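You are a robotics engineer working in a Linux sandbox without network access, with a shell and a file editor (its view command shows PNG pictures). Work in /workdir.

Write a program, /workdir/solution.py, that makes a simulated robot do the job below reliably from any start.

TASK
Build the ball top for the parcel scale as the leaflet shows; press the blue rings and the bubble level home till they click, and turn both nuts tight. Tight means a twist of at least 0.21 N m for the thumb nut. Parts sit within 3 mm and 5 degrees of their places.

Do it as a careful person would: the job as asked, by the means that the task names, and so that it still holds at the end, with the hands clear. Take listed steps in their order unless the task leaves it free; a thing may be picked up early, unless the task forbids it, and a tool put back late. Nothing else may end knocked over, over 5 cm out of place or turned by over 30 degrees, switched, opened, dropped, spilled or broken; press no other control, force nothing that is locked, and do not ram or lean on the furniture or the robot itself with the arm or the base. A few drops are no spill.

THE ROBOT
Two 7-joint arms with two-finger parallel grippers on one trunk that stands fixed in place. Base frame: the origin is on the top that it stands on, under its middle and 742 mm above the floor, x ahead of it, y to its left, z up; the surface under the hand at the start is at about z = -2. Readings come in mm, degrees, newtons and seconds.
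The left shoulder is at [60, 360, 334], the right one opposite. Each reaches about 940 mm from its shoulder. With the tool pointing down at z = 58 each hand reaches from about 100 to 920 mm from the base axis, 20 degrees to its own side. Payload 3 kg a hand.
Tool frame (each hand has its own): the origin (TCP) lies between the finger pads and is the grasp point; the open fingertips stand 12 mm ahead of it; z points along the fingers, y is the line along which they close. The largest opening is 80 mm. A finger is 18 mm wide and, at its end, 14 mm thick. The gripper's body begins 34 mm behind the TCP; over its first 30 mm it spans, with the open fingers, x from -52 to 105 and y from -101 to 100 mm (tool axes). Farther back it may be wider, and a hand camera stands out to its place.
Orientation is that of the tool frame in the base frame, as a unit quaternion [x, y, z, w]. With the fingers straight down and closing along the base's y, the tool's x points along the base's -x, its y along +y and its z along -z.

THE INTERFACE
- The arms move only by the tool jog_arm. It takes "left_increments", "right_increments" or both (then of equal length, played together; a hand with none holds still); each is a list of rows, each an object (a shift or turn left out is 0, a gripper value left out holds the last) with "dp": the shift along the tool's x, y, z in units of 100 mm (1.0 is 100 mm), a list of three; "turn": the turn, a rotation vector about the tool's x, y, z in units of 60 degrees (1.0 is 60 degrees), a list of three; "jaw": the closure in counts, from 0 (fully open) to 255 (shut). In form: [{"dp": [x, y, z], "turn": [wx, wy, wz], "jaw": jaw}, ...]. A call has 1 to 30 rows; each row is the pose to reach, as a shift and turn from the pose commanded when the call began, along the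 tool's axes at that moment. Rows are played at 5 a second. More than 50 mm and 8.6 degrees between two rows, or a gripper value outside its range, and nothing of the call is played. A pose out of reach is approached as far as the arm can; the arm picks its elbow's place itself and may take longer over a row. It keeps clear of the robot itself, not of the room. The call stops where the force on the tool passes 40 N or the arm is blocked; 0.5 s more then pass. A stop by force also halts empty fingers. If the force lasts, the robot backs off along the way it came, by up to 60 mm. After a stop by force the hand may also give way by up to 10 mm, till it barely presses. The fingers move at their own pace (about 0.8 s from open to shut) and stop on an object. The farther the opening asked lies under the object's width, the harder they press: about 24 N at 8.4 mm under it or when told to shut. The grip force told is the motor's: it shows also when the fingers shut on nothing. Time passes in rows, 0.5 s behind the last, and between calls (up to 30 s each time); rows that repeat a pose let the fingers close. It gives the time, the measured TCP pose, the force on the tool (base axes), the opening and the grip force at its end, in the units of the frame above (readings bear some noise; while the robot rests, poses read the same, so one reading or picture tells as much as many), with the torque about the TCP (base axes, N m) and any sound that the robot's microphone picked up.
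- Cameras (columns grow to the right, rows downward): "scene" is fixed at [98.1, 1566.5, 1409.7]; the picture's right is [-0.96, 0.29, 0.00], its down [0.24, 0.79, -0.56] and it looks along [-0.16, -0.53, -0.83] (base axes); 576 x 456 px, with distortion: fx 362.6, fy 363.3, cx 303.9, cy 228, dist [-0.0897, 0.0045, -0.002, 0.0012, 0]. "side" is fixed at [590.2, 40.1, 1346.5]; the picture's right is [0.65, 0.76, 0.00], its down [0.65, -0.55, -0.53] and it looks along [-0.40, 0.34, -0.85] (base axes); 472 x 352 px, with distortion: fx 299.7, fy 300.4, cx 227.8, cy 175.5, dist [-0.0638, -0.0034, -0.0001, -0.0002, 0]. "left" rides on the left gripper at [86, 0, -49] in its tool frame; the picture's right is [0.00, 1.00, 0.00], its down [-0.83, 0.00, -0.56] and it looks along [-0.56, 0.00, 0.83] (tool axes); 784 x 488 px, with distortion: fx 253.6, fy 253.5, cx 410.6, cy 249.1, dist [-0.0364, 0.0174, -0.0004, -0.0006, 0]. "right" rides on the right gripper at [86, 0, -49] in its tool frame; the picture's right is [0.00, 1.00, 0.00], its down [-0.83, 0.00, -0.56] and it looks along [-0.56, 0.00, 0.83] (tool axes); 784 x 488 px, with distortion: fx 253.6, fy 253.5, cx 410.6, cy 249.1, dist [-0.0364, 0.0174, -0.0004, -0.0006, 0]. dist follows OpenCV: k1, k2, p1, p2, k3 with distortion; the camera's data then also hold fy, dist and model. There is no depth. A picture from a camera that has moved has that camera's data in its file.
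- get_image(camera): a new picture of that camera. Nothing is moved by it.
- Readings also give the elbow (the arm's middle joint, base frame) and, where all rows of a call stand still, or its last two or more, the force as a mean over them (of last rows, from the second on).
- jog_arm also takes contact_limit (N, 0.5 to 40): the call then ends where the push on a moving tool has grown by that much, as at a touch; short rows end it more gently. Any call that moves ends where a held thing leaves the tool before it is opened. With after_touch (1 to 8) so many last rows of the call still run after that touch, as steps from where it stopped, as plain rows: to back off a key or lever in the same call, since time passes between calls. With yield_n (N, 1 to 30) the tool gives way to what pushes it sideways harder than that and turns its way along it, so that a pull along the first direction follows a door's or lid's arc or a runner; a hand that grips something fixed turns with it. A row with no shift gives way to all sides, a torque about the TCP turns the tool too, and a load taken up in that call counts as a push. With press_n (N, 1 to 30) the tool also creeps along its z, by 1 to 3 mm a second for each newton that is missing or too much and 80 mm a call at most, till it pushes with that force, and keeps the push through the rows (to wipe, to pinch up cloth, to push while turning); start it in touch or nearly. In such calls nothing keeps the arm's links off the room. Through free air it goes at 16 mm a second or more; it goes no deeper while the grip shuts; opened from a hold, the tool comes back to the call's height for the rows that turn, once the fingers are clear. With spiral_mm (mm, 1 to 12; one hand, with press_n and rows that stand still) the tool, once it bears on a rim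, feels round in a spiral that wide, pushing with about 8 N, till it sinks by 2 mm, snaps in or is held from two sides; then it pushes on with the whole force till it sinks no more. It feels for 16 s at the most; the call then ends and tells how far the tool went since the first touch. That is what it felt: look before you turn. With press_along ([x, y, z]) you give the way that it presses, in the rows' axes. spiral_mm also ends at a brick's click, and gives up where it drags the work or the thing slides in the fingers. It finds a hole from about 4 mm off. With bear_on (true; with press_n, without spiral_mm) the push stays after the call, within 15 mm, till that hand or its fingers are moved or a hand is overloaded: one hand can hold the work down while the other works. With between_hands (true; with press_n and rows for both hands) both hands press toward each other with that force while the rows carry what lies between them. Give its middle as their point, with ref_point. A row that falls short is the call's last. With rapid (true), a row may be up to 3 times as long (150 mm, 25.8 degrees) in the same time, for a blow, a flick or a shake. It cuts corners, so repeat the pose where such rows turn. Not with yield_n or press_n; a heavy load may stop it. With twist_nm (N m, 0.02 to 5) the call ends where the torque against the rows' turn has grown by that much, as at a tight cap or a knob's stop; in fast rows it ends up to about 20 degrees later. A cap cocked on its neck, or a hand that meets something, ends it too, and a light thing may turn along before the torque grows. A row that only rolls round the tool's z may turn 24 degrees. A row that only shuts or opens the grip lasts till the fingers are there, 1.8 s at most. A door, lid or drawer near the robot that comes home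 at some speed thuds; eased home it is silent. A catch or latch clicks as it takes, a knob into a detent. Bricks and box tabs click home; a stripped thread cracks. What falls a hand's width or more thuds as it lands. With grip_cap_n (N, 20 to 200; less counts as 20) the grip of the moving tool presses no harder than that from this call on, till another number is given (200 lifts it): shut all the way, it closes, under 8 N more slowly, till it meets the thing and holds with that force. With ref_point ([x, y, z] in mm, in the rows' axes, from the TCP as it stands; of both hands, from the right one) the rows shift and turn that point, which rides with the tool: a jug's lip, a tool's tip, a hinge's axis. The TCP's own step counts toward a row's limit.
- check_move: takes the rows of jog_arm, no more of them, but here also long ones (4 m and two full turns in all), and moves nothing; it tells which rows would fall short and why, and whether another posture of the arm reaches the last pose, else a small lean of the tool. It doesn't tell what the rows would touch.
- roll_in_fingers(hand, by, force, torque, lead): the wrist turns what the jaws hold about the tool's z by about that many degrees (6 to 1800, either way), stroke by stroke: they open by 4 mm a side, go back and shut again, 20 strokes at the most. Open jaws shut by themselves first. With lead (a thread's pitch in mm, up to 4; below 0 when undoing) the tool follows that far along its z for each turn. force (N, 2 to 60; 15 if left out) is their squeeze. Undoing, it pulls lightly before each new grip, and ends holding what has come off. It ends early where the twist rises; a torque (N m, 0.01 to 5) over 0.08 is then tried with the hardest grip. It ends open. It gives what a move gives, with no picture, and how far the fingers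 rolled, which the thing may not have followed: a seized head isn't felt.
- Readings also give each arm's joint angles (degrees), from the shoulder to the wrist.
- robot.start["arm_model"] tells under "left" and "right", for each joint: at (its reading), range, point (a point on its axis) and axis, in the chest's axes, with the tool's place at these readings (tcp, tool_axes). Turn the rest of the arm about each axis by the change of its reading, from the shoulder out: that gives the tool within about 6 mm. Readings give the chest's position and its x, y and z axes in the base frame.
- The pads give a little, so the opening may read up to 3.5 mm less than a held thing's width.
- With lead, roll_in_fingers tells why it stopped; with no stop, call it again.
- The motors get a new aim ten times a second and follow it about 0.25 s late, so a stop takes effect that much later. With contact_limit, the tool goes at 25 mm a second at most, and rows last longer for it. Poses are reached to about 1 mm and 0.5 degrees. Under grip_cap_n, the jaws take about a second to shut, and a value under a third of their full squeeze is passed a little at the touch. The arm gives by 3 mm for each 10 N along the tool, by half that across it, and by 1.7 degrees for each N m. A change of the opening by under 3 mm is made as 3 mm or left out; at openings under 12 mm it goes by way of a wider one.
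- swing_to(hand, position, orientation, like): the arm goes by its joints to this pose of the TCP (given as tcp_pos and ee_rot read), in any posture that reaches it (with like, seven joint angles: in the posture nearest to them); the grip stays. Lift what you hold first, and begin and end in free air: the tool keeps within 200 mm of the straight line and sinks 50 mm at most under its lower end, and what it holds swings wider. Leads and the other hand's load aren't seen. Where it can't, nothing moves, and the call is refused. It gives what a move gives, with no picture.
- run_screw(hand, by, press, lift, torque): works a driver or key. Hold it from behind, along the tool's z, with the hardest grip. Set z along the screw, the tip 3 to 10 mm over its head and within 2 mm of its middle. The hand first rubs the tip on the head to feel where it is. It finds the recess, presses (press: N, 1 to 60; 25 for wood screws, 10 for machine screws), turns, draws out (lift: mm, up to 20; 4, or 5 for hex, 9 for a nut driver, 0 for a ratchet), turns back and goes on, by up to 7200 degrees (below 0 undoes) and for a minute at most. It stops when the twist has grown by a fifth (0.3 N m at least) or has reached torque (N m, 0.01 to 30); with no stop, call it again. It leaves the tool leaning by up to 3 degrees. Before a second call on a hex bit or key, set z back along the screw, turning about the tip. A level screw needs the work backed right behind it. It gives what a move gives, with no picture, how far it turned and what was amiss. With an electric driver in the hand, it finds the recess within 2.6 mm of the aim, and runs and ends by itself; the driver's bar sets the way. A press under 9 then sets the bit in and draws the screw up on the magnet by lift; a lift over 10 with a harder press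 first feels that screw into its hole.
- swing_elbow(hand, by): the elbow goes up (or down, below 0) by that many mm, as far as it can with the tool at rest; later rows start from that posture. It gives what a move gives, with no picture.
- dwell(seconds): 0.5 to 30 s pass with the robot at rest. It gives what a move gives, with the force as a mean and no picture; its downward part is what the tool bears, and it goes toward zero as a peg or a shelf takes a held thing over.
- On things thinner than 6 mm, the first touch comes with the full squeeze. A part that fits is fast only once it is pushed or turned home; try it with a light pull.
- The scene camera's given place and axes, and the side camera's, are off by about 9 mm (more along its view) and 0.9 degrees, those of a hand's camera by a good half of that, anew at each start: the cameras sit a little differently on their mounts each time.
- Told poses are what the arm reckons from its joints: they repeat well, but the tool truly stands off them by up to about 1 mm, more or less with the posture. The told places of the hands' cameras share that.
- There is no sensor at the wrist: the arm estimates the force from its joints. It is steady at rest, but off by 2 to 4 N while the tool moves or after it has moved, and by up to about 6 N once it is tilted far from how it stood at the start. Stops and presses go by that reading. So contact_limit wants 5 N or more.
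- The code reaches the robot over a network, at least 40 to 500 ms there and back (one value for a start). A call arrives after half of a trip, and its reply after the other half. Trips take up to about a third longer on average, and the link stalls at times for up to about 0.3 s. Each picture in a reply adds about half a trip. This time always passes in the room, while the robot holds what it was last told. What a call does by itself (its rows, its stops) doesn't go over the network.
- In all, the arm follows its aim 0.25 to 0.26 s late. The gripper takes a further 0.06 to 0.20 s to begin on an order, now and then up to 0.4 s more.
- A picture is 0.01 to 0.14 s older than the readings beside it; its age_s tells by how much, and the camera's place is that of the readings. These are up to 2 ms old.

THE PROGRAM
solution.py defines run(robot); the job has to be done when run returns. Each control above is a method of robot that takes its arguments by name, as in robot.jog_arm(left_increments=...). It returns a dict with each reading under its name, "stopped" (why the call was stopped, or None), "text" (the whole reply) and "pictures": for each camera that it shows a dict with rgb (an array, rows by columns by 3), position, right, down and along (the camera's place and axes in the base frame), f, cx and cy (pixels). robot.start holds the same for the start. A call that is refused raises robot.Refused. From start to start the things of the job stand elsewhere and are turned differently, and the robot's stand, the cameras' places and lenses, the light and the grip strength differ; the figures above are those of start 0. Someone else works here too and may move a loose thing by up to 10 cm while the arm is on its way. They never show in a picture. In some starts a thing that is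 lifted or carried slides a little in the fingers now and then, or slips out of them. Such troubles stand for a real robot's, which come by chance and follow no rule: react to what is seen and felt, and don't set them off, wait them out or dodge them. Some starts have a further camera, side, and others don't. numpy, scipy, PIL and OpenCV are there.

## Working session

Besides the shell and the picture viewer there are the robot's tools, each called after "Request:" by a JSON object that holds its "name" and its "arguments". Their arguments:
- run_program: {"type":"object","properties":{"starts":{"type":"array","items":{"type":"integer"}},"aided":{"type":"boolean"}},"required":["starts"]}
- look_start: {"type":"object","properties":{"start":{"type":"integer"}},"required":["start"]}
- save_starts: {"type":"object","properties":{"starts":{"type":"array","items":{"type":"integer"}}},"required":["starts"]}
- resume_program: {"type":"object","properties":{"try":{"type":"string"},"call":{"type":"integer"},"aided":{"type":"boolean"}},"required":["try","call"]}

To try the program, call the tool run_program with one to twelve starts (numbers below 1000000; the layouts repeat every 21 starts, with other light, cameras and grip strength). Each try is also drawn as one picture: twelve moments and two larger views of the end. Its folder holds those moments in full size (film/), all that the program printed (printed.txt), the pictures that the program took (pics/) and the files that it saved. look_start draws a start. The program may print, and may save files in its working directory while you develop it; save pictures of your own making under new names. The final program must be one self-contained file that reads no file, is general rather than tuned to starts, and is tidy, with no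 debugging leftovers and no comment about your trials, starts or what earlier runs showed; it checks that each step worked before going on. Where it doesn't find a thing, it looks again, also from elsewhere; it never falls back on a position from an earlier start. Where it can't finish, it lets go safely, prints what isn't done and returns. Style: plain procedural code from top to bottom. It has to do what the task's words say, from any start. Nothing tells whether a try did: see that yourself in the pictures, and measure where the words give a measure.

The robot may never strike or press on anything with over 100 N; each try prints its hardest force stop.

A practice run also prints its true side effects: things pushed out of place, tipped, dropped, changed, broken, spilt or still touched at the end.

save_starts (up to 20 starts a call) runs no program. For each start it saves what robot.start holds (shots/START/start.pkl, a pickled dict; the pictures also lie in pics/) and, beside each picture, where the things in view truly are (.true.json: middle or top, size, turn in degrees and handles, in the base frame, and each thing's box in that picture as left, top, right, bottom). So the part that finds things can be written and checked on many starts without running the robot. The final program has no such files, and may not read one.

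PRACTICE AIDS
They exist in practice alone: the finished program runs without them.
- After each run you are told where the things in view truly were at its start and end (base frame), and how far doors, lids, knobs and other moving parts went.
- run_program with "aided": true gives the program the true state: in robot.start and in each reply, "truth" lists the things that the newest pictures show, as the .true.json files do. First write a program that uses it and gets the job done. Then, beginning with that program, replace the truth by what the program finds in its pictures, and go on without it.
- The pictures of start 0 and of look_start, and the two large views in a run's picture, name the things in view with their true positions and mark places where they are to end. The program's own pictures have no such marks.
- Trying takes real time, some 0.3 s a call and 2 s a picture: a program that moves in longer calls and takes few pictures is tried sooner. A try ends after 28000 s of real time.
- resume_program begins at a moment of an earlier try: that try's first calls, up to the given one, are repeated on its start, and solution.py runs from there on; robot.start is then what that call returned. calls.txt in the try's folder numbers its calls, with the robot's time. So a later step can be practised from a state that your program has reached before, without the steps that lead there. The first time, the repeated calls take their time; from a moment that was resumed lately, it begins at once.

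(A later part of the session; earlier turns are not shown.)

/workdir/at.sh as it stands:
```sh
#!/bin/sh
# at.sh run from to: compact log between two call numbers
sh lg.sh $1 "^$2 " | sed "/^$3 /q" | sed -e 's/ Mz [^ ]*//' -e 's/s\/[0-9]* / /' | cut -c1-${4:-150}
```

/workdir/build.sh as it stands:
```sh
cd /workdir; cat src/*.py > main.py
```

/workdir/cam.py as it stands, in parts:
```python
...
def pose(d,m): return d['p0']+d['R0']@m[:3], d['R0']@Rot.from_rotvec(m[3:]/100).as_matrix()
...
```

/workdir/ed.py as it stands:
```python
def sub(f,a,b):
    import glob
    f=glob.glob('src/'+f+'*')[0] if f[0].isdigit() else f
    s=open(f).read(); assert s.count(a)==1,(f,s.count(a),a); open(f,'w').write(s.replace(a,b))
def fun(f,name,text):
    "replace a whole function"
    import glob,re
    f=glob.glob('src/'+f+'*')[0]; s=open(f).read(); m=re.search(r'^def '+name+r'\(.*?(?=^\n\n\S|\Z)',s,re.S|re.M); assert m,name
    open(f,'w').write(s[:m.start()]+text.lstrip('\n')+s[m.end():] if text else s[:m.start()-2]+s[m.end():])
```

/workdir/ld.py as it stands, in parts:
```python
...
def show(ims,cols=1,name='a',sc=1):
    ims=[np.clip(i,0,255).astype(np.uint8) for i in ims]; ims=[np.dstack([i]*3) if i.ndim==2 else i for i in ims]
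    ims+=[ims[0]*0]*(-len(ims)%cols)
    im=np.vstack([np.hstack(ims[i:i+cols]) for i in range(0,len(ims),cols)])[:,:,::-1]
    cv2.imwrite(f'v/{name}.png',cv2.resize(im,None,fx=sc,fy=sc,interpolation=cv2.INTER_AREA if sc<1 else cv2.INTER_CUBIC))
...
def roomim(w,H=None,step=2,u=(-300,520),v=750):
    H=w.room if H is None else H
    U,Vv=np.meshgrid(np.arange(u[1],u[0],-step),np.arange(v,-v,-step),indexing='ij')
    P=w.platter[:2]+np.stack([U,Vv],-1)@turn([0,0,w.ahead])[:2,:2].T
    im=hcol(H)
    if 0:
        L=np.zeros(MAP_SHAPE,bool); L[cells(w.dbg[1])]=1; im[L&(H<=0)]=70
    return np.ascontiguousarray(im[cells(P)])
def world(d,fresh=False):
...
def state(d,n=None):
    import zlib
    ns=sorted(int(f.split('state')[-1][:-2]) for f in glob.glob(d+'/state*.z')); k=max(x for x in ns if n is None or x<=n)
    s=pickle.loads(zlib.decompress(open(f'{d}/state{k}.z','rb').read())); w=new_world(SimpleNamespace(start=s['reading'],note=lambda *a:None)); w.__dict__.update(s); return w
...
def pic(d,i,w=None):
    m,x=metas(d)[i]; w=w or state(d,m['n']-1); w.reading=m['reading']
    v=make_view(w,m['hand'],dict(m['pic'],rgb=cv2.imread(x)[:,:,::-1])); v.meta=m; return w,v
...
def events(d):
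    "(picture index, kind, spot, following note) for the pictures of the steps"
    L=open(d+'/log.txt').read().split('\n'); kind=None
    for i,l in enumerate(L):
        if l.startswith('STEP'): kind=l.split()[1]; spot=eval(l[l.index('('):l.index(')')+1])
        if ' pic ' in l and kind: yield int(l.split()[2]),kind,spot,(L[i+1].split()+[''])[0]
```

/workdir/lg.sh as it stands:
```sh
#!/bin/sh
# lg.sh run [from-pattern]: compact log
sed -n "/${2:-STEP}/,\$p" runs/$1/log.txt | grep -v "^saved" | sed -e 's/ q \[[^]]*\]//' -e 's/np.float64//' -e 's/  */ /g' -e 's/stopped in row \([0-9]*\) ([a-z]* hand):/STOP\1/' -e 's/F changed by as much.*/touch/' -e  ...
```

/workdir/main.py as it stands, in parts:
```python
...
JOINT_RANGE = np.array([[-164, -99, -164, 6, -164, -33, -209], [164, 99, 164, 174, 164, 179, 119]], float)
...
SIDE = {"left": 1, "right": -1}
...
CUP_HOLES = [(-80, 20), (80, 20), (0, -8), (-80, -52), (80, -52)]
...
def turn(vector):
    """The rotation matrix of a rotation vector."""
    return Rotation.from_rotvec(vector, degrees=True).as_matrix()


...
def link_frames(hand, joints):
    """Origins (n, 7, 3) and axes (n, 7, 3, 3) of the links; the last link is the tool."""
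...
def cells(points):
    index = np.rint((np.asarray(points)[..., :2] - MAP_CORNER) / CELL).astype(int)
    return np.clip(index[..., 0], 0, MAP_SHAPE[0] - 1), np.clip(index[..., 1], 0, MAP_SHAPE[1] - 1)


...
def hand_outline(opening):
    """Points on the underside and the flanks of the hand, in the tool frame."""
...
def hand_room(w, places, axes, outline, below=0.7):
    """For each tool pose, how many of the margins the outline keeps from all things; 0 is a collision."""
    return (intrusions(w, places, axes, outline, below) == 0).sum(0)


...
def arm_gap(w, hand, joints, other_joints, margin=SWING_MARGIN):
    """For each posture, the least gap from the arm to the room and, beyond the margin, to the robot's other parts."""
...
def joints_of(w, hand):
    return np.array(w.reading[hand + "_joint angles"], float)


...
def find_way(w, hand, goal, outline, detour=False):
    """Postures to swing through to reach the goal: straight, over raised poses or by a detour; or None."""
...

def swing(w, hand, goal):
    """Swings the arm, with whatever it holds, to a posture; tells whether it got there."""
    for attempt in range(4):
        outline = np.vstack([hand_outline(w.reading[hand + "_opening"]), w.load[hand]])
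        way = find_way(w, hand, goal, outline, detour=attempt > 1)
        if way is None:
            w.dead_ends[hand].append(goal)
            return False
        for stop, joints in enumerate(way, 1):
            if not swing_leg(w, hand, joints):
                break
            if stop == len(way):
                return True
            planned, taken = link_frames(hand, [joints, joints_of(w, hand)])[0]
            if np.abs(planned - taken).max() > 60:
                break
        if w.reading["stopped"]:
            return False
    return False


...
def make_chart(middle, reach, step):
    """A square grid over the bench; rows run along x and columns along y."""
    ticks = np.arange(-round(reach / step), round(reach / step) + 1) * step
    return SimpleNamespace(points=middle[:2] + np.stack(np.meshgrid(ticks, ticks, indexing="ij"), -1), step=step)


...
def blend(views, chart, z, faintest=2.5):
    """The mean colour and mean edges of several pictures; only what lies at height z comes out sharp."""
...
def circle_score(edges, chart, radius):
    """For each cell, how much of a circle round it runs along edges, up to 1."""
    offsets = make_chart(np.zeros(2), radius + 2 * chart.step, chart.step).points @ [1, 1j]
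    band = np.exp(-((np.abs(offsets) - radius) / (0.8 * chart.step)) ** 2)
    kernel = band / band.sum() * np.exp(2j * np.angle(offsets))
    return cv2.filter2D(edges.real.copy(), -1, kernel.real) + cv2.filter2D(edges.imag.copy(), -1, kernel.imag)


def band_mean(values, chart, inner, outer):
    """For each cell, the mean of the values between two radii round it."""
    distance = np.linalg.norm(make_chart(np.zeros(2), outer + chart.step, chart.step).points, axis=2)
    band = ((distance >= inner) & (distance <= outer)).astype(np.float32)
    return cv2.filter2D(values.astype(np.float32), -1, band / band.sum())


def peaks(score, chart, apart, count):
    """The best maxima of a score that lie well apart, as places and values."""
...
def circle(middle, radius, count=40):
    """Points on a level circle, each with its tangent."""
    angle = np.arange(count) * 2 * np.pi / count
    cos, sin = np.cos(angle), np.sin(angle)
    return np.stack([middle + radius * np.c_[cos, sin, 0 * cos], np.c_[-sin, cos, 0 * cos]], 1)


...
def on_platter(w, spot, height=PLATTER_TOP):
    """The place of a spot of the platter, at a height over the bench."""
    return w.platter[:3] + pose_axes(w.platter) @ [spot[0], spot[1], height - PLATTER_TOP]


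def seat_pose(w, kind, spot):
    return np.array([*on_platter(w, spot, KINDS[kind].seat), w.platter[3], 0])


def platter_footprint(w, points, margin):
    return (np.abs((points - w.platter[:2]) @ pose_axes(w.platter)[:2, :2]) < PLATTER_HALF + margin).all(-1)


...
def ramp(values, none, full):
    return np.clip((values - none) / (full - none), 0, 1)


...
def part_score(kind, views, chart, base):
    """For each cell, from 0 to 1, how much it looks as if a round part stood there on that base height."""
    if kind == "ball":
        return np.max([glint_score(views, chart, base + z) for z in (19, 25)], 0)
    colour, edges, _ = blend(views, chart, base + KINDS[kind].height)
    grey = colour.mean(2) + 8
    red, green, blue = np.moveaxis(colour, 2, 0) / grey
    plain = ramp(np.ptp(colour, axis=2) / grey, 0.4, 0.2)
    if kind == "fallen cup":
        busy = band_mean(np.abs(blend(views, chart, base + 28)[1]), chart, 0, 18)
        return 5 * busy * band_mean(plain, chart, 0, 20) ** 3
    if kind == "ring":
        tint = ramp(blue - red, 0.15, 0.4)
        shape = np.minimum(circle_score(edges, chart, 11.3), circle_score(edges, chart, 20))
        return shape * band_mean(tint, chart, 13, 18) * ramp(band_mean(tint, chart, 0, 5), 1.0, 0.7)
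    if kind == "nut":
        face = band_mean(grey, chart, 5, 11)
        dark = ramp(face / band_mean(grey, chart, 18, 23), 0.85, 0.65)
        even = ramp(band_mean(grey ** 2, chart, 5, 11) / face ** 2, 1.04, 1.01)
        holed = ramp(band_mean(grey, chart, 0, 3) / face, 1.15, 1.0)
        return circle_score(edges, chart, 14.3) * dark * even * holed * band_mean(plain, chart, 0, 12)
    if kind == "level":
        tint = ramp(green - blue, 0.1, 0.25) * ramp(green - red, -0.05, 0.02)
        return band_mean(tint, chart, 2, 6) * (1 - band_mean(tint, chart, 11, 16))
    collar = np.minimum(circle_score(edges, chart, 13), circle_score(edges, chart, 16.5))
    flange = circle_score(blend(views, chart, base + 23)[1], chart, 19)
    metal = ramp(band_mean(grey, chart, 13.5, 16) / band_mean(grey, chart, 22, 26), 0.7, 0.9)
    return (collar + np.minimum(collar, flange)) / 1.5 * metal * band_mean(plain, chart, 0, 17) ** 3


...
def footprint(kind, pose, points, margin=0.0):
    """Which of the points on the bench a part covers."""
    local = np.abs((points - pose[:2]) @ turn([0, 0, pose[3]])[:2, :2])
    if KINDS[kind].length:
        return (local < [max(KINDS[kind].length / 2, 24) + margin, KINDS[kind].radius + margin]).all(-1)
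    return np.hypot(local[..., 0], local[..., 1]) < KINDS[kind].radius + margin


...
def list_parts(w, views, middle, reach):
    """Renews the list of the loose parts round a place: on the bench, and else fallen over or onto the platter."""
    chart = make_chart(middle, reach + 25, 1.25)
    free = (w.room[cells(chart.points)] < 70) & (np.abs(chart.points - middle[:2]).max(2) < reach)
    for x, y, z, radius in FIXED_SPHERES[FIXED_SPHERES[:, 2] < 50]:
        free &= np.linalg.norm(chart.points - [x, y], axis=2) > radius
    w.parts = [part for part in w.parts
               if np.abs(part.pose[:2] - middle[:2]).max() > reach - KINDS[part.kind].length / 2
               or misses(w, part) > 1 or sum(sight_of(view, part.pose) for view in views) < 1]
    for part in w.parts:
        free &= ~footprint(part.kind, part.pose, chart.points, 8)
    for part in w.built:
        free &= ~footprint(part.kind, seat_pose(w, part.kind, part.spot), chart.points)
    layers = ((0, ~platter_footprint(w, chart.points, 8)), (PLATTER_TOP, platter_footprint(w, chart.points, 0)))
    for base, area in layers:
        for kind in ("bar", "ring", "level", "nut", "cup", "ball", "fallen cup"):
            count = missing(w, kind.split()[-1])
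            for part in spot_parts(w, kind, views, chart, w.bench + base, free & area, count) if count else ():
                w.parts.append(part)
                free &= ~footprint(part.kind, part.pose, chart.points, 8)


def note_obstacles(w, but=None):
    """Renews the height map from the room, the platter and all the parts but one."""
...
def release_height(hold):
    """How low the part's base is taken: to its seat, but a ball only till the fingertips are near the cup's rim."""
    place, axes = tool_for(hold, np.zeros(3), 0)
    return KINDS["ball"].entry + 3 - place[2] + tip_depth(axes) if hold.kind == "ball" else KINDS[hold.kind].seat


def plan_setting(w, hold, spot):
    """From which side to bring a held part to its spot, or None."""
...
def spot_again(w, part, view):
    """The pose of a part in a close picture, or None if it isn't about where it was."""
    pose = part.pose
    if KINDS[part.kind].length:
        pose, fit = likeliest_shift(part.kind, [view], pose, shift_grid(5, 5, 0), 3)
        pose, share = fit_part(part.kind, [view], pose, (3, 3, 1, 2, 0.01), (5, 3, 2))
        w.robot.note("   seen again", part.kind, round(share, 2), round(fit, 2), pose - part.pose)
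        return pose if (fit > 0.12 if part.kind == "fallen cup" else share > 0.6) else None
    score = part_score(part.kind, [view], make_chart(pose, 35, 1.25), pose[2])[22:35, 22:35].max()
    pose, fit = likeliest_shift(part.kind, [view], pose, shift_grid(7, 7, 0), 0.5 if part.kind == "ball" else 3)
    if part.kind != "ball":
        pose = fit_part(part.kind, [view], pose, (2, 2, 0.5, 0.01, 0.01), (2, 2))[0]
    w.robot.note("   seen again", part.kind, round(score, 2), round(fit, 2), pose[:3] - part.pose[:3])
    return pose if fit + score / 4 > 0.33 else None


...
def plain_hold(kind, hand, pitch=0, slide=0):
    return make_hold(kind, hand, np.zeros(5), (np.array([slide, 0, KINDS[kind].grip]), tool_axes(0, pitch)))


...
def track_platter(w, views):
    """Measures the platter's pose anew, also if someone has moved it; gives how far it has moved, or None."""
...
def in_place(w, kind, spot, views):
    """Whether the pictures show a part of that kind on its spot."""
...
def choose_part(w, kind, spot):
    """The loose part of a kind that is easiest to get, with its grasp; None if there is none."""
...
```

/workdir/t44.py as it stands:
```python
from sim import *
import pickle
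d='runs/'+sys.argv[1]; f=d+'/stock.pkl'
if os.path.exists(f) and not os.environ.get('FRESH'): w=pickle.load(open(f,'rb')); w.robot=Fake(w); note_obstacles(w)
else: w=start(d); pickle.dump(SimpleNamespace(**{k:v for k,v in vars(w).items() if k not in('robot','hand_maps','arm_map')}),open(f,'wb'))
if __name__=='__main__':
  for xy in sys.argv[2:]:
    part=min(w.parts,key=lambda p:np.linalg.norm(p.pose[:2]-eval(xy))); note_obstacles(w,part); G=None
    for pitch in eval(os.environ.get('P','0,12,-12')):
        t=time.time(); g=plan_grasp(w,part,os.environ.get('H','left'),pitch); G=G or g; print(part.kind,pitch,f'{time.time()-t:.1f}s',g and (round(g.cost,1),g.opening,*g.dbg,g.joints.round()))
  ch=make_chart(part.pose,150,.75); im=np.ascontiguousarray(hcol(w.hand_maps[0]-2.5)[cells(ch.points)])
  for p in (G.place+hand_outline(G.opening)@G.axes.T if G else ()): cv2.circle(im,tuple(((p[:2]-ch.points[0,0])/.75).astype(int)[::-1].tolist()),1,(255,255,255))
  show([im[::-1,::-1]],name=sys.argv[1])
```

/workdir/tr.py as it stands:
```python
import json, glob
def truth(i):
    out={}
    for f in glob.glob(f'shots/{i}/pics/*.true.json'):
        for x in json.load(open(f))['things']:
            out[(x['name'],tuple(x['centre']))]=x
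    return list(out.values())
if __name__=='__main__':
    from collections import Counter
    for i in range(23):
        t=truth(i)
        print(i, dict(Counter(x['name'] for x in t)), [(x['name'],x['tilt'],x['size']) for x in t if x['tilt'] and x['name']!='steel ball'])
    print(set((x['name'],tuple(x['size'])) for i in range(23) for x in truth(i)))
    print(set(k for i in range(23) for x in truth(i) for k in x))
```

View /workdir/v/a.png

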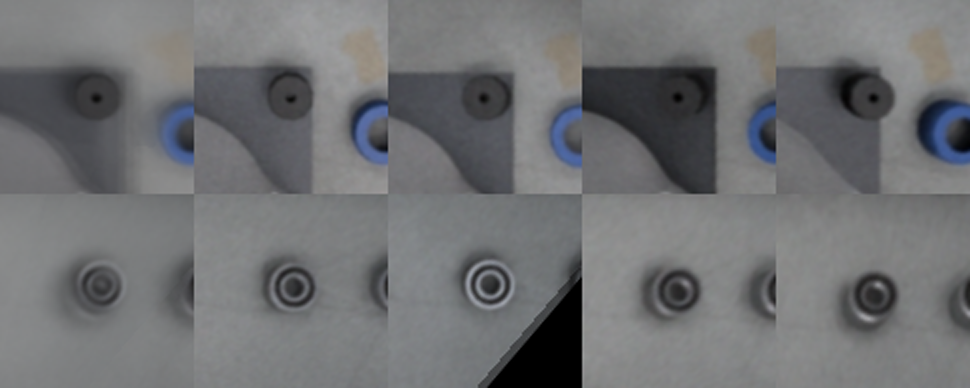

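```bash
cd /workdir && for k in cup ring level ball bar; do echo -n "$k: "; grep -h "seen again $k" runs/02[5-9]*/log.txt runs/030*/log.txt | awk '{printf "%.2f %s/%s\n", $5+$4/2,$4,$5}' | sort -n | awk 'NR<=9{printf "%s ", $2} END{print NR}'; done
cat > t55.py <<'E'
from ld import *
for r in sys.argv[1:]:
    d='runs/'+r; w,V,hi=world(d); ch=make_chart(w.platter,600,1.25)
    colour,edges,tot=blend(V,ch,w.bench+16); grey=colour.mean(2)+8; face=band_mean(grey,ch,5,11)
    plain=ramp(np.ptp(colour,axis=2)/grey,.4,.2)
    F=dict(circ=circle_score(edges,ch,14.3),rel=face/band_mean(grey,ch,18,23),face=face,even=100*(band_mean(grey**2,ch,5,11)/face**2-1),hole=band_mean(grey,ch,0,3)/face,busy=band_mean(np.abs(edges),ch,6.5,11),c3=circle_score(edges,ch,3.1),plain=band_mean(plain,ch,0,12))
    s=F['circ']*ramp(F['rel'],1.1,.8)*ramp(F['even'],8,2)*F['plain']*(w.room[cells(ch.points)]<70)*~platter_footprint(w,ch.points,8)
    P,S=peaks(s,ch,20,4); new=part_score('nut',V,ch,w.bench)
    for p,sc in zip(P,S):
        k=tuple(np.rint((p-ch.points[0,0])/1.25).astype(int))
        if sc>.4: print(r,p.round(),f'{new[k]:.2f}',*[f'{n} {v[k]:.2f}' for n,v in F.items() if n!='plain'],flush=True)
E
ls -d runs/030* runs/029* runs/028_start{1,2,11,14,17} runs/025_start{3,8,12,13} runs/014_start{5,9,48} | sed 's/runs.//' | OMP_NUM_THREADS=1 timeout 570 xargs -P2 -n1 python t55.py | grep -v " high \|^  *all" | sed 's/_start/_/;s/  */ /g;s/ [a-z][a-z0-9]* / /g' | sort -k4 -n -t' ' > s1.txt; awk '{print}' s1.txt | sed 's/\[ /[/' | sort -t']' -k2 -n | head -40; wc -l s1.txt
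```

```text
cup: 0.07/0.0 0.06/0.18 0.52/0.14 0.55/0.15 0.56/0.24 0.52/0.33 0.51/0.36 0.57/0.33 0.51/0.38 130
ring: 0.71/0.79 0.76/0.81 0.79/0.81 0.8/0.81 0.75/0.85 0.78/0.84 0.8/0.84 0.85/0.82 0.78/0.86 89
level: 0.95/0.69 1.0/0.78 0.96/0.83 0.99/0.85 1.0/0.84 1.0/0.85 1.0/0.85 1.0/0.85 1.0/0.86 17
ball: 0.19/0.36 0.77/0.23 0.89/0.25 0.51/0.46 0.98/0.25 0.98/0.27 0.98/0.28 0.98/0.3 0.98/0.32 99
bar: 0.9/0.8 0.93/0.78 0.92/0.88 0.92/0.96 0.93/0.95 5
025_13 [434. -180.] 0.00 0.55 0.81 114.51 0.48 1.28 0.38 0.09
028_17 [438. -97.] 0.00 0.53 0.78 118.04 0.47 1.29 0.44 0.11
029_10 [471. 111.] 0.00 0.51 0.78 116.02 0.56 1.15 0.43 -0.00
030_37 [465. 324.] 0.00 0.47 0.83 114.44 2.52 1.38 0.38 0.14
029_16 [466. 324.] 0.01 0.49 0.79 112.18 1.75 1.14 0.41 0.12
030_20 [215. 277.] 0.13 0.67 0.76 77.01 1.99 0.95 0.53 0.04
025_12 [432. 30.] 0.14 0.77 0.69 78.85 3.30 0.85 0.75 0.25
025_8 [421. -17.] 0.14 0.45 0.79 120.75 1.04 1.00 0.44 0.05
028_1 [283. 364.] 0.16 0.64 0.73 72.16 1.97 0.95 0.50 0.03
030_63 [234. 494.] 0.18 0.62 0.73 74.33 1.89 0.96 0.55 0.02
014_5 [437. -210.] 0.27 0.63 0.71 71.75 2.23 0.95 0.49 -0.19
030_51 [343. -27.] 0.27 0.79 0.77 88.44 1.53 0.82 0.76 0.23
025_8 [351. -481.] 0.29 0.75 0.71 78.76 2.38 0.87 0.76 0.18
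028_1 [407. -25.] 0.29 0.68 0.69 79.46 2.35 0.93 0.68 0.09
028_2 [291. -109.] 0.32 0.81 0.74 80.39 1.92 0.85 0.75 0.25
028_11 [318. -28.] 0.36 0.72 0.75 88.25 1.10 0.86 0.70 0.20
028_2 [257. -171.] 0.36 0.79 0.67 67.65 2.49 0.97 0.74 0.20
029_16 [144. 277.] 0.37 0.67 0.74 69.13 0.02 0.70 0.07 0.53
028_14 [335. -329.] 0.38 0.74 0.74 73.22 1.34 0.83 0.74 0.23
030_37 [142. 276.] 0.38 0.63 0.73 68.13 0.04 0.56 0.10 0.82
029_15 [342. -73.] 0.39 0.73 0.71 77.66 1.78 0.87 0.70 0.15
030_32 [287. -88.] 0.39 0.76 0.59 65.04 2.25 1.02 0.75 0.09
030_20 [431. -236.] 0.40 0.75 0.68 82.16 2.14 0.91 0.73 0.15
030_63 [462. 130.] 0.40 0.78 0.69 82.13 2.09 0.90 0.76 0.13
029_10 [412. -234.] 0.43 0.82 0.72 88.95 1.50 0.83 0.75 0.16
029_16 [420. -242.] 0.43 0.80 0.69 86.56 1.97 0.87 0.79 0.16
028_17 [366. -453.] 0.44 0.76 0.70 75.71 1.70 0.89 0.75 0.27
030_32 [318. -26.] 0.45 0.77 0.70 82.23 1.70 0.84 0.73 0.16
030_19 [376. -541.] 0.47 0.66 0.71 78.99 0.64 0.97 0.70 0.12
030_19 [383. -472.] 0.48 0.72 0.72 86.98 0.59 0.85 0.73 0.21
029_0 [463. 130.] 0.49 0.76 0.70 85.07 1.37 0.88 0.73 0.18
029_15 [312. -134.] 0.49 0.72 0.65 69.20 1.93 0.93 0.71 0.11
029_7 [468. -420.] 0.49 0.73 0.66 78.45 1.93 0.92 0.74 0.15
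030_37 [417. -240.] 0.50 0.75 0.67 80.41 1.78 0.88 0.75 0.11
029_4 [415. -244.] 0.51 0.75 0.71 88.83 0.97 0.88 0.69 0.10
025_3 [434. -424.] 0.52 0.70 0.70 86.89 0.84 0.94 0.61 0.11
014_48 [288. -79.] 0.54 0.70 0.63 72.78 1.67 0.99 0.68 0.15
014_48 [319. -17.] 0.57 0.70 0.64 76.04 1.53 0.97 0.71 0.19
030_51 [308. -88.] 0.63 0.77 0.66 71.42 1.49 0.93 0.69 0.23
028_11 [287. -88.] 0.66 0.74 0.63 69.54 1.31 0.92 0.64 0.15
89 s1.txt
```

```bash
cd /workdir && sed 's/\[ /[/' s1.txt | sort -t']' -k2 -n | sed -n '41,46p'; sed 's/\[ /[/' s1.txt | sort -t']' -k2 -n | sed -n '41,$p' | cut -d']' -f2 | python -c "
import sys,numpy as np
a=np.loadtxt(sys.stdin); print('score circ rel face even hole busy c3'); print(a.min(0)); print(a.max(0))"; grep -c "seen again cup 0.5[0-9] 0.[0-3]" runs/02[5-9]*/log.txt runs/030*/log.txt | grep -v ":0"
```

```text
014_9 [307. -86.] 0.68 0.71 0.64 70.42 1.12 0.99 0.58 0.12
014_9 [340. -26.] 0.69 0.70 0.65 74.96 0.77 0.96 0.60 0.10
014_9 [626. 101.] 0.71 0.71 0.49 42.64 0.21 0.76 0.24 0.38
025_13 [360. -512.] 0.72 0.75 0.66 77.25 0.92 0.87 0.74 0.19
014_5 [495. 54.] 0.73 0.73 0.49 54.57 0.32 0.83 0.30 0.09
030_32 [541. 161.] 0.74 0.74 0.51 50.57 0.03 0.59 0.11 0.82
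score circ rel face even hole busy c3
[6.800e-01 7.000e-01 4.600e-01 4.128e+01 1.000e-02 4.900e-01 5.000e-02
 9.000e-02]
[ 0.84  0.84  0.66 77.25  1.12  0.99  0.74  0.91]
runs/029_start15/log.txt:7
```

```bash
cd /workdir && python - <<'E'
from ed import *
sub('60','''        dark = ramp(face / band_mean(grey, chart, 18, 23), 0.85, 0.65)
        even = ramp(band_mean(grey ** 2, chart, 5, 11) / face ** 2, 1.04, 1.01)
''','''        dark = ramp(face / band_mean(grey, chart, 18, 23), 1.0, 0.8) * ramp(face, 120, 95)
        even = ramp(band_mean(np.abs(edges), chart, 6.5, 11), 0.58, 0.36)
''')
sub('70','''    return pose if fit + score / 4 > 0.33 else None''','''    return pose if fit + score / 2 > (0.42 if part.kind == "ball" else 0.7) else None''')
sub('60','''        free &= ~footprint(part.kind, seat_pose(w, part.kind, part.spot), chart.points)
''','''        free &= ~footprint(part.kind, seat_pose(w, part.kind, part.spot), chart.points, 12 * (part.kind == "nut"))
''')
E
sh build.sh; cat > t56.py <<'E'
from ld import *
out={}
for d in sorted(glob.glob('runs/02[589]*')+glob.glob('runs/030*')):
    if not glob.glob(d+'/state*'): continue
    for i,kind,spot,what in events(d):
        if kind!='nut': continue
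        L=open(d+'/log.txt').read().split(f' pic {i} ')[1].split('\n')[1:3]
        if what=='seen':
            w,v=pic(d,i); c=v.tool[0]; s=part_score('nut',[v],make_chart(c,35,1.25),w.bench)[20:37,20:37].max(); out.setdefault('seen',[]).append(f'{s:.2f}')
        elif 'check' in L[1]:
            w,v=pic(d,i); w.robot.note=lambda *a:out.setdefault('check',[]).append(f'{a[-1]:.2f}') if 'check' in a[0] else 0; track_platter(w,[v]); in_place(w,'nut',spot,[v])
for k,v in out.items(): print(k,*v)
E
python t56.py; for r in 030_start37 014_start9 014_start5 029_start16; do python t55.py $r; done | cut -c1-34
```

```text
seen 0.73 0.80 0.79 0.78 0.72 0.80 0.79 0.81 0.79 0.78 0.84 0.80 0.81 0.72 0.81 0.78 0.80 0.82 0.75 0.75 0.72 0.63 0.75 0.71 0.86 0.83 0.81 0.83 0.00 0.19 0.21 0.18 0.21 0.23 0.17 0.25 0.24 0.22 0.71 0.79
check 0.64 0.76 0.80 0.75 0.70 0.83 0.82 0.81 0.71 0.77 0.78 0.75 0.69 0.83 0.76 0.63 0.81 0.78 0.64 0.70 0.83 0.72 0.78 0.83 0.65 0.73 0.76
030_start37 [478.  19.] 0.79 circ 
030_start37 [ 417. -240.] 0.00 cir
030_start37 [142. 276.] 0.63 circ 
030_start37 [465. 324.] 0.00 circ 
014_start9 [272. 291.] 0.83 circ 0
014_start9 [626. 101.] 0.71 circ 0
014_start9 [307. -86.] 0.01 circ 0
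014_start9 [340. -26.] 0.00 circ 0
014_start5 [367. 200.] 0.80 circ 0
014_start5 [495.  54.] 0.73 circ 0
014_start5 [ 437. -210.] 0.27 circ
029_start16 [480.  19.] 0.81 circ 
029_start16 [ 420. -242.] 0.00 cir
029_start16 [144. 277.] 0.67 circ 
029_start16 [466. 324.] 0.01 circ 
```

```bash
cd /workdir && grep "^6[3-6] " runs/030_start20/log.txt | cut -c1-220; python - <<'E'
from ld import *
w=state('runs/030_start20',65); note_obstacles(w)
im=roomim(w,w.hand_maps[0]-2.5,step=2,u=(-300,520),v=600)
R=turn([0,0,w.ahead])[:2,:2]
for p in((638.9,559.1),(593.3,654.2),(296,503)):
    u,v=(np.array(p)-w.platter[:2])@R; cv2.circle(im,(int((600-v)/2),int((520-u)/2)),3,(255,255,255),-1)
s=cv2.imread('shots/20/pics/'+[f for f in __import__('os').listdir('shots/20/pics') if f.endswith('scene.png')][0])[:410,:,::-1]
show([np.hstack([im,s])]); print(w.tall.max())
E
```

```text
63 92s/85 swing l [637.8 560.9 330.8] F [1 1 2] Mz 0.11 op 80.1 q [-14  10  -2 106 -16  63 -89] dq 2
64 pic 29 left
65 125s/261 jog_a l [638.9 559.1 330.8] F [2 1 3] Mz 0.11 op 49.9 q [-14  10  -2 106 -16  63 -89] 
66 127s/262 swing l [593.3 654.2 265.6] F [ 0 -1  9] Mz -0.06 op 50.2 q [  11    9  -39  128  -72   25 -103] dq 82 stopped (left hand): F passed its limit at 51 N (the readings are from after the stop); cp is now the mea
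272.63992
```

View /workdir/v/a.png

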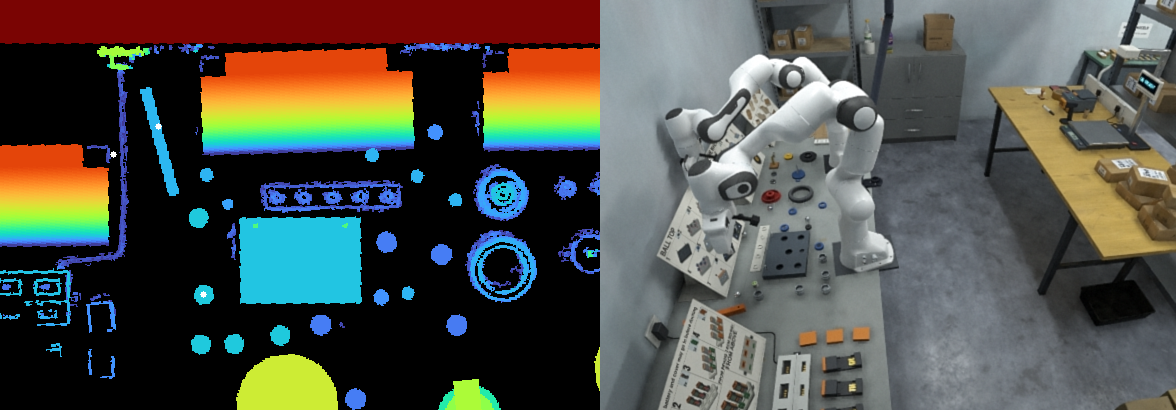

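```bash
cd /workdir && python - <<'E'
from ld import *
w=state('runs/030_start20',65); note_obstacles(w)
q=np.array([11,9,-39,128,-72,25,-103.]); o,f=link_frames('left',q); print(o[0,6],f[0,6][:,2],hand_room(w,o[:,6],f[:,6],hand_outline(50)),arm_gap(w,'left',q,joints_of(w,'right')))
w.dead_ends={h:[] for h in SIDE}; g=choose_part(w,'cup',CUP_HOLES[0]); print(g.joints,g.place)
way=find_way(w,'left',g.joints,hand_outline(50)); print(way)
Q=np.linspace(joints_of(w,'left'),way[0],12); o,f=link_frames('left',Q); print(np.c_[o[:,6],hand_room(w,o[:,6],f[:,6],hand_outline(50))].round())
E
grep -n "^ *6[56]\b" runs/030_start20/calls.txt | cut -c1-400
```

```text
[591.5  654.58 264.64] [ 0.27  0.67 -0.69] [1] [179.39]
[  29.97   17.75  -71.33  150.02 -143.57  -29.11 -133.31] [296.25 503.13  36.68]
[[  45.67   13.58  -85.01  148.24 -154.67  -31.5  -120.81]
 [  29.97   17.75  -71.33  150.02 -143.57  -29.11 -133.31]]
[[638. 561. 330.   5.]
 [638. 601. 320.   5.]
 [640. 628. 313.   5.]
 [640. 640. 303.   5.]
 [636. 640. 287.   5.]
 [624. 629. 266.   5.]
 [601. 611. 238.   4.]
 [564. 589. 209.   5.]
 [513. 565. 181.   5.]
 [450. 543. 159.   5.]
 [377. 524. 148.   5.]
 [299. 508. 149.   5.]]
65:65 124.8 s jog_arm
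66:66 127.4 s swing_to
```

```bash
cd /workdir && cat runs/02[589]*/log.txt runs/030*/log.txt | grep " swing " | grep -v REFUSED | sed 's/.* q \[/[/' | python -c "
import sys,re,numpy as np
A=np.array([[int(x) for x in re.findall(r'-?\d+',l)[:8]] for l in sys.stdin if 'stopped' not in l])
print(len(A),np.bincount(np.minimum(A[:,7],20)))
from main import JOINT_RANGE as J
sp=np.minimum(A[:,:7]-J[0],J[1]-A[:,:7]); print(sp.min(0))
for a in A[A[:,7]>=12][:40]: print(*a,end=' | ')
"; grep -h REFUSED runs/02[589]*/log.txt runs/030*/log.txt | cut -c1-250 | head; sh at.sh 030_start20 78 84 | grep -v pic;  grep "^8[0-3] " runs/030_start20/log.txt | sed 's/.* q /q /'
```

```text
2417 [504 847 447 237 126  61  40  37  26  26  15  13   8   3   5   5   1   3
   3   1   9]
[ 8. 30. 13.  2. -1.  0.  2.]
-9 1 20 165 -2 15 -137 20 | 46 -3 13 96 0 87 59 14 | -3 0 21 163 -65 7 -53 15 | 40 1 20 159 14 31 -156 20 | -10 1 -16 132 6 43 -8 14 | -30 0 18 164 2 16 -65 18 | -14 1 -12 161 1 18 -147 12 | 4 0 -13 156 -1 24 -28 13 | -49 20 1 44 0 114 -86 35 | 44 1 5 112 -6 57 29 15 | 41 1 13 126 8 60 39 14 | 6 1 -17 117 -14 67 -66 18 | -4 1 -12 160 1 20 -147 12 | -11 0 -16 120 -15 64 -71 17 | 28 1 17 161 -1 18 -66 17 | 9 -2 12 169 1 12 -150 12 | -49 21 2 43 -1 115 -86 34 | -13 0 -14 120 -15 64 -70 15 | -67 0 52 158 23 -19 55 13 | -56 -4 42 158 -28 -16 78 12 | -34 -1 47 162 -138 -14 92 28 | 33 3 12 162 -2 15 -43 12 | 26 0 23 165 0 15 -10 23 | 38 -1 -15 156 0 26 2 15 | 38 1 17 161 -1 18 -58 17 | 35 0 12 128 7 60 34 12 | 21 2 -19 157 1 21 -169 20 | 53 1 19 164 -1 15 -107 19 | -35 0 30 160 87 1 -80 12 | 1 0 14 160 144 -20 -67 14 | 0 1 10 159 -145 -19 81 12 | 23 2 -15 160 -140 -18 75 14 | 5 1 -15 131 6 43 -24 13 | -26 1 -22 160 1 19 -38 22 | -3 -1 -24 120 -16 65 -70 25 | 7 0 -6 157 76 -11 26 15 | -3 1 16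 158 -145 -19 79 18 | 50 -1 29 162 23 27 -144 16 | 216 swing_to left REFUSED it found no way there; nothing moved [355.5 664.9 106. ] [-44.8   6.1  -4.2 154.8 -35.4  12.1  75. ]
217 swing_to left REFUSED it found no way there; nothing moved [355.5 664.9 106. ] [-44.8   6.1  -4.2 154.8 -35.4  12.1  75. ]
294 swing_to left REFUSED it found no way there; nothing moved [385.5 578.7 104.3] [ -33.9    2.8    0.   157.7    0.1   19.4 -174.6]
294 swing_to left REFUSED it found no way there; nothing moved [464.2 469.4 103.7] [  -2.6    9.   -23.3  153.6  -75.    -1.7 -169.8]
316 swing_to left REFUSED it found no way there; nothing moved [355.6 664.1 106.2] [-32.9   6.1 -15.8 156.2 -29.8   8.7  60.1]
316 swing_to left REFUSED it found no way there; nothing moved [379.8 620.2  99.4] [-43.6  10.1  17.7 157.5  59.9  -9.4  38. ]
338 swing_to left REFUSED it found no way there; nothing moved [326.  507.9 105.7] [ -28.7   -6.9   -1.8  167.    14.7   29.6 -154.2]
338 swing_to left REFUSED it found no way there; nothing moved [382.6 455.   86.9] [-30.4   3.7  27.1 163.4  82.7   1.3 -66. ]
72 swing_to left REFUSED it found no way there; nothing moved [458.7  74.9 225. ] [ -0.1  -6.9  40.7 150.5  50.2  12.1  95.2]
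72 swing_to left REFUSED it found no way there; nothing moved [471.6 295.7 153.4] [-26.2   1.8  49.  151.8 103.3  -5.4  85.8]
 platter 0.96 [0.3 -0.2 -0.4 -0.]
 looked about 5 [] []
STEP cup (-80, 20) [450.7 499.4 -0.6] left 0.3 True 50.0 pitch 0 [0 0 38 0 40] 0 [np.int64(5), np.int64(5)] [0. 0. 80.]
79 163 l [285.6 558.2 207.7] F [1 -1 1] op 49.9 
80 165 swing l [451.5 499.3 117.2] F [0 -1 0] op 49.9 dq 4
 seen again cup 0.8 0.71 [0.6 -0.5 0.]
82 167 l [451.3 499.4 56.1] F [-1 0 1] op 49.9 
83 168 l [451.4 498.7 48.8] F [3 0 1] op 49.9 
84 170 l conta=6 [451.3 498.6 37.2] F [2 -1 1] op 49.9 
q [-24   3   4 154  -1  23  21] dq 4
81 pic 35 left
q [-19  15  -1 152   1  13  20] 
q [-18  16  -1 152   0  12  20] 
```

```bash
cd /workdir && python - <<'E'
from ed import *
sub('30','''def swing(w, hand, goal):''','''def short_legs(w, hand, way, outline):
    """Cuts the legs of a way that pass near tall things into short ones, from which the arm can't stray far."""
    stops = []
    for start, end in zip([joints_of(w, hand), *way], way):
        origins, frames = link_frames(hand, np.linspace(start, end, 20))
        points = origins[:, 6:] + outline @ frames[:, 6].transpose(0, 2, 1)
        near = (w.arm_map[1][cells(points)] > np.maximum(points[..., 2] - w.bench, 200)).any()
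        stops.extend(np.linspace(start, end, 2 + near * int(np.abs(end - start).max() / 30))[1:])
    return stops


def swing(w, hand, goal):''')
sub('30','''        for stop, joints in enumerate(way, 1):
''','''        way = short_legs(w, hand, way, outline)
        for stop, joints in enumerate(way, 1):
''')
sub('70','KINDS["ball"].entry + 3 - place[2]','KINDS["ball"].entry + 1.8 - place[2]')
E
sh at.sh 030_start19 $(grep -B1 "STEP nut (90" runs/030_start19/log.txt | head -1 | awk '{print $2+1}') 592 150 | grep -v " pic \|saved\|platter" | sed 's/ (the read.*//' | awk 'NR<24 || /twist|passed|stroke/' | cut -c1-130 | head -70
```

```text
482 830 l [251.8 -30.9 131.4] F [1 0 1] op 41.5 
483 833 swing l [464.3 -272.7 94.3] F [0 0 0] op 41.5 dq 1
 seen again nut 0.43 0.73 [-0. 0.3 0.]
485 835 l [464.3 -272.3 49.2] F [0 0 1] op 41.5 
486 836 l [464.4 -272.4 40.5] F [1 0 1] op 41.5 
487 838 l conta=6 [464.3 -272.2 14.6] F [0 0 0] op 41.5 
488 840 l [464.6 -272.4 14.7] F [0 0 1] op 27.6 
489 842 l [464.3 -272.1 94.2] F [0 0 0] op 27.6 
490 844 swing l [325.2 -169.9 323.5] F [0 0 1] op 27.6 dq 1
491 847 swing l [279.8 147.4 131.7] F [1 0 0] op 27.6 dq 2
 held nut 0.64 [-0.4 0.1 0.5] [-0. 0.]
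493 849 l [280.4 147. 98.8] F [-1 0 1] op 27.6 
 held nut 0.67 [0. 0. -0.] [-0. 0.]
495 850 l [279.4 147.5 91.4] F [0 0 0] op 27.6 
496 851 l [280.4 147.4 85.5] F [0 0 1] op 27.6 
 off [-0.3 -0.3 4.4]
497 853 l conta=6 [279.8 147.5 76.8] F [1 0 -4] op 27.3 STOP6 touch
498 854 l conta=6 [280.2 147.4 76.8] F [0 0 0] op 27.3 STOP2 touch
 base 62.7
 in [-0.7 -0.1 62.7]
499 859 l twist=0.4 [279. 146.1 75.1] F [3 -4 -20] op 27.3 
500 861 l [278.7 145.9 75.1] F [0 2 0] op 38.4 
501 862 l [280.5 146.2 75.6] F [1 0 0] op 38.4 
504 868 l twist=0.294 [278.8 147.2 74.9] F [-1 -1 3] op 27.3 STOP7 the torque grew by the amount asked; cp is now the measured one
 stroke 320 True -0.01
509 878 l twist=0.294 [280. 146.5 74.6] F [3 -5 -12] op 27.3 
 stroke 320 False 0.1
514 886 l twist=0.294 [279.3 147. 73.8] F [4 -8 -13] op 27.3 
 stroke 50 False -0.05
519 892 l twist=0.294 [279.6 146.8 73.7] F [4 -8 -14] op 27.3 
 stroke 30 False 0.05
524 899 l twist=0.294 [279.6 147. 73.6] F [3 -5 -14] op 27.3 
 stroke 30 False 0.02
529 905 l twist=0.294 [279.7 147.2 73.3] F [4 -5 -13] op 27.3 
 stroke 20 False 0.01
534 911 l twist=0.294 [279.5 147.2 73.3] F [2 -4 -12] op 27.3 
 stroke 30 False 0.04
539 917 l twist=0.294 [279.2 147.1 73.4] F [4 -6 -13] op 27.3 
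 stroke 40 False 0.03
544 923 l twist=0.294 [278.9 146.9 73.5] F [2 -5 -14] op 27.3 
 stroke 30 False 0.07
549 929 l twist=0.294 [278.1 147.1 72.6] F [4 -5 -12] op 27.3 STOP2 the torque grew by the amount asked; cp is now the measured on
 stroke 30 True 0.01
554 935 l twist=0.294 [280.3 147.2 72.9] F [3 -2 -12] op 27.3 
 stroke 30 False -0.02
559 942 l twist=0.294 [279.4 148. 72.1] F [-5 7 2] op 27.3 
 stroke 20 False -0.04
564 949 l twist=0.294 [279.8 147.3 72.4] F [2 -2 -11] op 27.3 
 stroke 40 False 0.06
569 955 l twist=0.294 [279.9 147.4 72.6] F [2 -2 -12] op 27.3 
 stroke 30 False 0.02
574 960 l twist=0.294 [278.3 149.6 71.5] F [-2 4 9] op 27.3 STOP2 F passed its limit at 43 N 
 stroke 30 False 0.01
579 966 l twist=0.294 [279.3 147.8 72.5] F [0 -1 -13] op 28.2 
 stroke 50 False -0.01
584 972 l twist=0.294 [278.7 148.4 71.8] F [-9 8 9] op 27.9 
 stroke 20 False -0.04
589 978 l twist=0.294 [277.4 149.1 71.1] F [0 3 0] op 28.2 STOP2 F passed its limit at 53 N 
 stroke 30 False 0.03
```

```bash
cd /workdir && grep -B3 -A8 "^27[56] " runs/030_start20/log.txt | grep -v "pic\|saved\|platter" | sed 's/  */ /g' | cut -c1-220 | head -14; n=$(grep -B1 "STEP nut (90" runs/030_start20/log.txt | head -1 | awk '{print $2+8}'); sh at.sh 030_start20 $n $((n+16)) 150 | grep -v "saved"
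```

```text
272 swing_to left REFUSED it found no way there; nothing moved [284.3 233.8 112.8] [ 9.1 1.7 -0.7 159.4 -141.4 -17.9 76.3]
273 534s/629 swing l [376. 168.1 116.6] F [ 1 -1 0] Mz 0.15 op 23.3 q [ 20 5 -7 156 -100 -10 58] dq 7
274 536s/630 swing l [283.9 233.8 112.8] F [ 1 -2 0] Mz 0.17 op 23.3 q [ 23 2 -15 160 -140 -18 75] dq 14
 held ball 0.51 [0. 0. 0.] [0. 0.]
276 538s/632 jog_a l [283.9 233.4 81.3] F [ 2 -2 -1] Mz 0.13 op 23.3 q [ 8 6 -7 167 -108 -13 34] 
 held ball 0.49 [0.2 0. 0.5] [0. 0.]
278 540s/634 jog_a l [284.9 233.8 72.5] F [-1 -1 -2] Mz 0.18 op 23.3 q [ 19 6 -19 174 -80 -14 5] 
279 541s/635 jog_a l [284.7 233.8 72.5] F [-1 -1 -2] Mz 0.17 op 23.3 q [ 19 6 -19 174 -80 -14 5] left hand out of reach, approached as far as the arm can: row 1 (row 1: the arm would meet the robot's body; s
280 544s/638 swing l [284.5 233.9 107.5] F [ 0 -2 -1] Mz 0.11 op 23.3 q [ 28 3 -22 161 -134 -18 66] dq 2
280 swing_to left REFUSED it found no way there; nothing moved [465.9 29.4 101.3] [ 44.8 17.8 -6.2 138.1 -20.7 15.8 58.6]
280 swing_to left REFUSED it found no way there; nothing moved [435.7 117.7 112. ] [ 36.6 10.3 -14.3 149.4 -77.3 -1.1 62.5]
577 1099 l conta=6 [571.5 9.6 17.9] F [0 -1 1] op 41.4 
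578 1100 l [571.5 9.6 17.7] F [0 -2 1] op 27.5 
579 1104 l [571.6 10.1 177.4] F [1 0 0] op 27.5 
580 1107 swing l [406.1 209.4 134.4] F [0 -2 0] op 27.5 dq 7
581 pic 120 left
 held nut 0.69 [-0.4 0.2 0.9] [-0. -0.]
 platter 0.83 [-0. -1.2 -0.7 0.1]
582 1109 l [406.5 208.2 100.6] F [0 -1 1] op 27.5 
583 pic 121 left
 held nut 0.73 [0. 0. -0.] [-0. -0.]
 platter 0.84 [0.4 -0.1 -0. -0.]
584 1110 l [408. 206.9 92.1] F [-1 0 2] op 27.5 
585 1112 l [406.7 207.3 86.7] F [0 -2 1] op 27.5 
 off [-0.4 -0.4 4.2]
586 1113 l conta=6 [406.7 207.7 83.8] F [1 -2 2] op 27.5 STOP3 touch
587 1114 l conta=6 [407. 208.2 80.9] F [-2 0 1] op 27.5 STOP3 touch
588 1116 l conta=6 [406.9 207.9 80.3] F [-2 0 1] op 27.5 STOP3 touch
 base 64.8
589 1121 l press=4 spira=3 [406.2 208.5 80.] F [0 -1 1] op 27.5 went: [-0.6, 0.5, 0.0] STOP8 it sank and bears again, or is held from two sides; cp is
590 1123 l conta=6 [406.4 208.4 80.1] F [0 -1 0] op 27.5 STOP3 touch
 base 64.6
591 1127 l press=4 spira=4 [406.4 208.8 80.] F [1 -3 2] op 27.5 went: [-0.2, 0.5, 0.0] STOP8 it sank and bears again, or is held from two sides; cp is
592 1128 l conta=6 [406.5 208.8 80.] F [-1 -1 3] op 27.5 STOP3 touch
 base 64.5
593 1130 l [406.6 208.6 132.3] F [0 0 -1] op 27.5 
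```

```bash
cd /workdir && grep -E "^(49[189]|50[12467]|509|51[1249]|524|574|589) " runs/030_start19/log.txt | sed 's/ .* F \[/ F [/;s/Mz.* q /q /;s/  */ /g' | cut -c1-70; echo; grep -h "spira" runs/029*/log.txt runs/030*/log.txt | wc -l; for d in runs/028* runs/029* runs/030*; do awk '/^STEP/{k=$2} /^   off/{o=$0} /^   base/{if(o!=""&&k=="nut"){gsub(/ +/," ",o); printf "%s->%s;", o,$2; o=""}}' $d/log.txt; done | sed 's/ off //g'
```

```text
491 F [1 0 0] q [-13 -35 73 168 58 39 107] dq 2
498 F [0 0 0] q [-37 -24 100 166 70 25 97] stopped in row 2 (left hand
499 F [ 3 -4 -20] q [-41 -2 90 172 17 9 -26] 
501 F [1 0 0] q [-41 -2 90 172 16 9 -26] 
502 F [1 0 0] q [-38 -24 100 166 68 25 89] 
504 F [-1 -1 3] q [-44 -5 96 171 28 10 2] stopped in row 7 (left hand)
506 F [1 0 0] q [-46 -5 98 171 27 10 3] 
507 F [0 0 1] q [-38 -25 101 166 69 26 95] 
509 F [ 3 -5 -12] q [ -34 0 79 172 2 8 -180] 
511 F [0 0 0] q [ -34 0 79 172 0 8 -178] 
512 F [0 0 1] q [-34 0 78 172 -1 8 93] 
514 F [ 4 -8 -13] q [-42 3 80 171 -21 9 56] 
519 F [ 4 -8 -14] q [-41 3 79 171 -20 8 56] 
524 F [ 3 -5 -14] q [-40 3 77 171 -22 8 57] 
574 F [-2 4 9] q [-30 2 71 172 -10 9 82] stopped in row 2 (left hand):
589 F [0 3 0] q [-29 2 69 172 -14 8 83] stopped in row 2 (left hand): 

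14
[ 0.1 -0.2 4.2]->62.6;[-0.6 0.4 4.3]->62.1;[ 0.7 -0.2 3.4]->61.5;[-0.2 0.1 3.6]->64.8;[ 0.3 -0.6 3.3]->65.0;[0.1 1. 4.3]->61.2;[-0.6 -0. 3.2]->62.3;[0.5 0. 5.1]->61.7;[-0. -0.3 4.5]->62.0;[0.1 0. 3.8]->61.6;[-0.6 0.4 4. ]->62.4;[0. 0.7 4.1]->61.5;[0.9 0.6 3.7]->61.7;[-0.3 -0.5 4.4]->62.6;[ 0.1 -0.1 3.5]->62.7;[-0.3 -0.3 4.4]->62.7;[ 0.6 -0. 3.7]->62.8;[-0.4 -0.4 4.2]->64.8;[0.6 0.2 3.8]->61.7;[-0.1 0.1 4.1]->62.2;[-0.1 -0.2 4.3]->62.1;[0.6 0.3 4.4]->61.5;[0.1 0.1 4. ]->59.8;[-0.2 0.3 3.4]->63.0;[-0.1 0.1 4.4]->62.1;
```

```bash
cd /workdir && grep -E "^(146|148|15[0-4]) " runs/030_start20/log.txt | sed 's/.* q /q /;s/  */ /g' | cut -c1-40 | tr '\n' ' '; cat > t57.py <<'E'
import sys
from t44 import *
print(w.platter,[(p.kind,p.pose[:2].round().astype(int).tolist()) for p in w.parts])
for spot in CUP_HOLES:
    print(on_platter(w,spot).round(),[(h[0],pi,round(p.cost,1),p.joints.round().astype(int).tolist()) for h in SIDE for pi in (0,-12,-24) for p in [plan_setting(w,plain_hold('cup',h,pi),spot)] if p])
show([roomim(w,w.hand_maps[0]-2.5,step=2,u=(-300,520),v=700)])
E
python t57.py 014_start5 | sed 's/np.float64//g'
```

```text
q [ 1 0 14 160 144 -20 -67] dq 14 q [ 9 6 12 165 121 -15 -36]  q [ 14 7 9 167 111 -14 -24]  q [ 20 7 4 170 99 -13 -12]  q [ 4 8 20 173 86 -15 2] stopped in row  q [ -6 9 30 173 86 -16 1] stopped in row q [-28 20 46 175 67 -28 15] the left too [271.31 380.22  27.1   91.     0.  ] [('bar', [474, 534]), ('ring', [46, 194]), ('ring', [171, 138]), ('ring', [103, 65]), ('ring', [385, 118]), ('ring', [644, 43]), ('level', [392, 420]), ('nut', [368, 200]), ('nut', [497, 53]), ('cup', [143, 521]), ('cup', [308, 554]), ('cup', [212, 580]), ('cup', [415, 548]), ('cup', [571, 609]), ('ball', [267, 65]), ('ball', [361, 39]), ('ball', [439, -19]), ('ball', [550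, 65]), ('ball', [471, 367])]
[253. 300.  27.] [('l', -12, (4.0), [45, 8, -44, 156, -155, -30, 10]), ('r', -24, (3.2), [41, 41, 32, 109, -9, 18, -39])]
[250. 460.  27.] [('l', -12, (3.9), [-57, 9, 47, 155, 151, -31, -12]), ('l', -24, (4.6), [-80, -28, 63, 171, 34, 54, -202])]
[279. 380.  27.] [('l', -12, (4.4), [6, 6, -30, 157, -151, -28, 29]), ('l', -24, (1.7), [-5, -15, 0, 172, -2, 47, -182])]
[325. 301.  27.] [('l', 0, (3.4), [-48, 17, 70, 151, 145, -28, -146]), ('l', -12, (2.3), [13, -14, -2, 172, 8, 33, -165]), ('l', -24, (1.4), [9, -9, -3, 166, 20, 44, -160]), ('r', -12, (2.6), [58, 49, 11, 76, 0, 64, -135]), ('r', -24, (1.7), [65, 38, 3, 106, -18, 13, 22])]
[322. 461.  27.] [('l', 0, (3.3), [38, 18, -69, 149, -143, -29, -162]), ('l', -12, (2.3), [-21, -12, 0, 170, 0, 34, -180]), ('l', -24, (1.9), [-20, -6, 0, 161, -5, 48, -185])]
```

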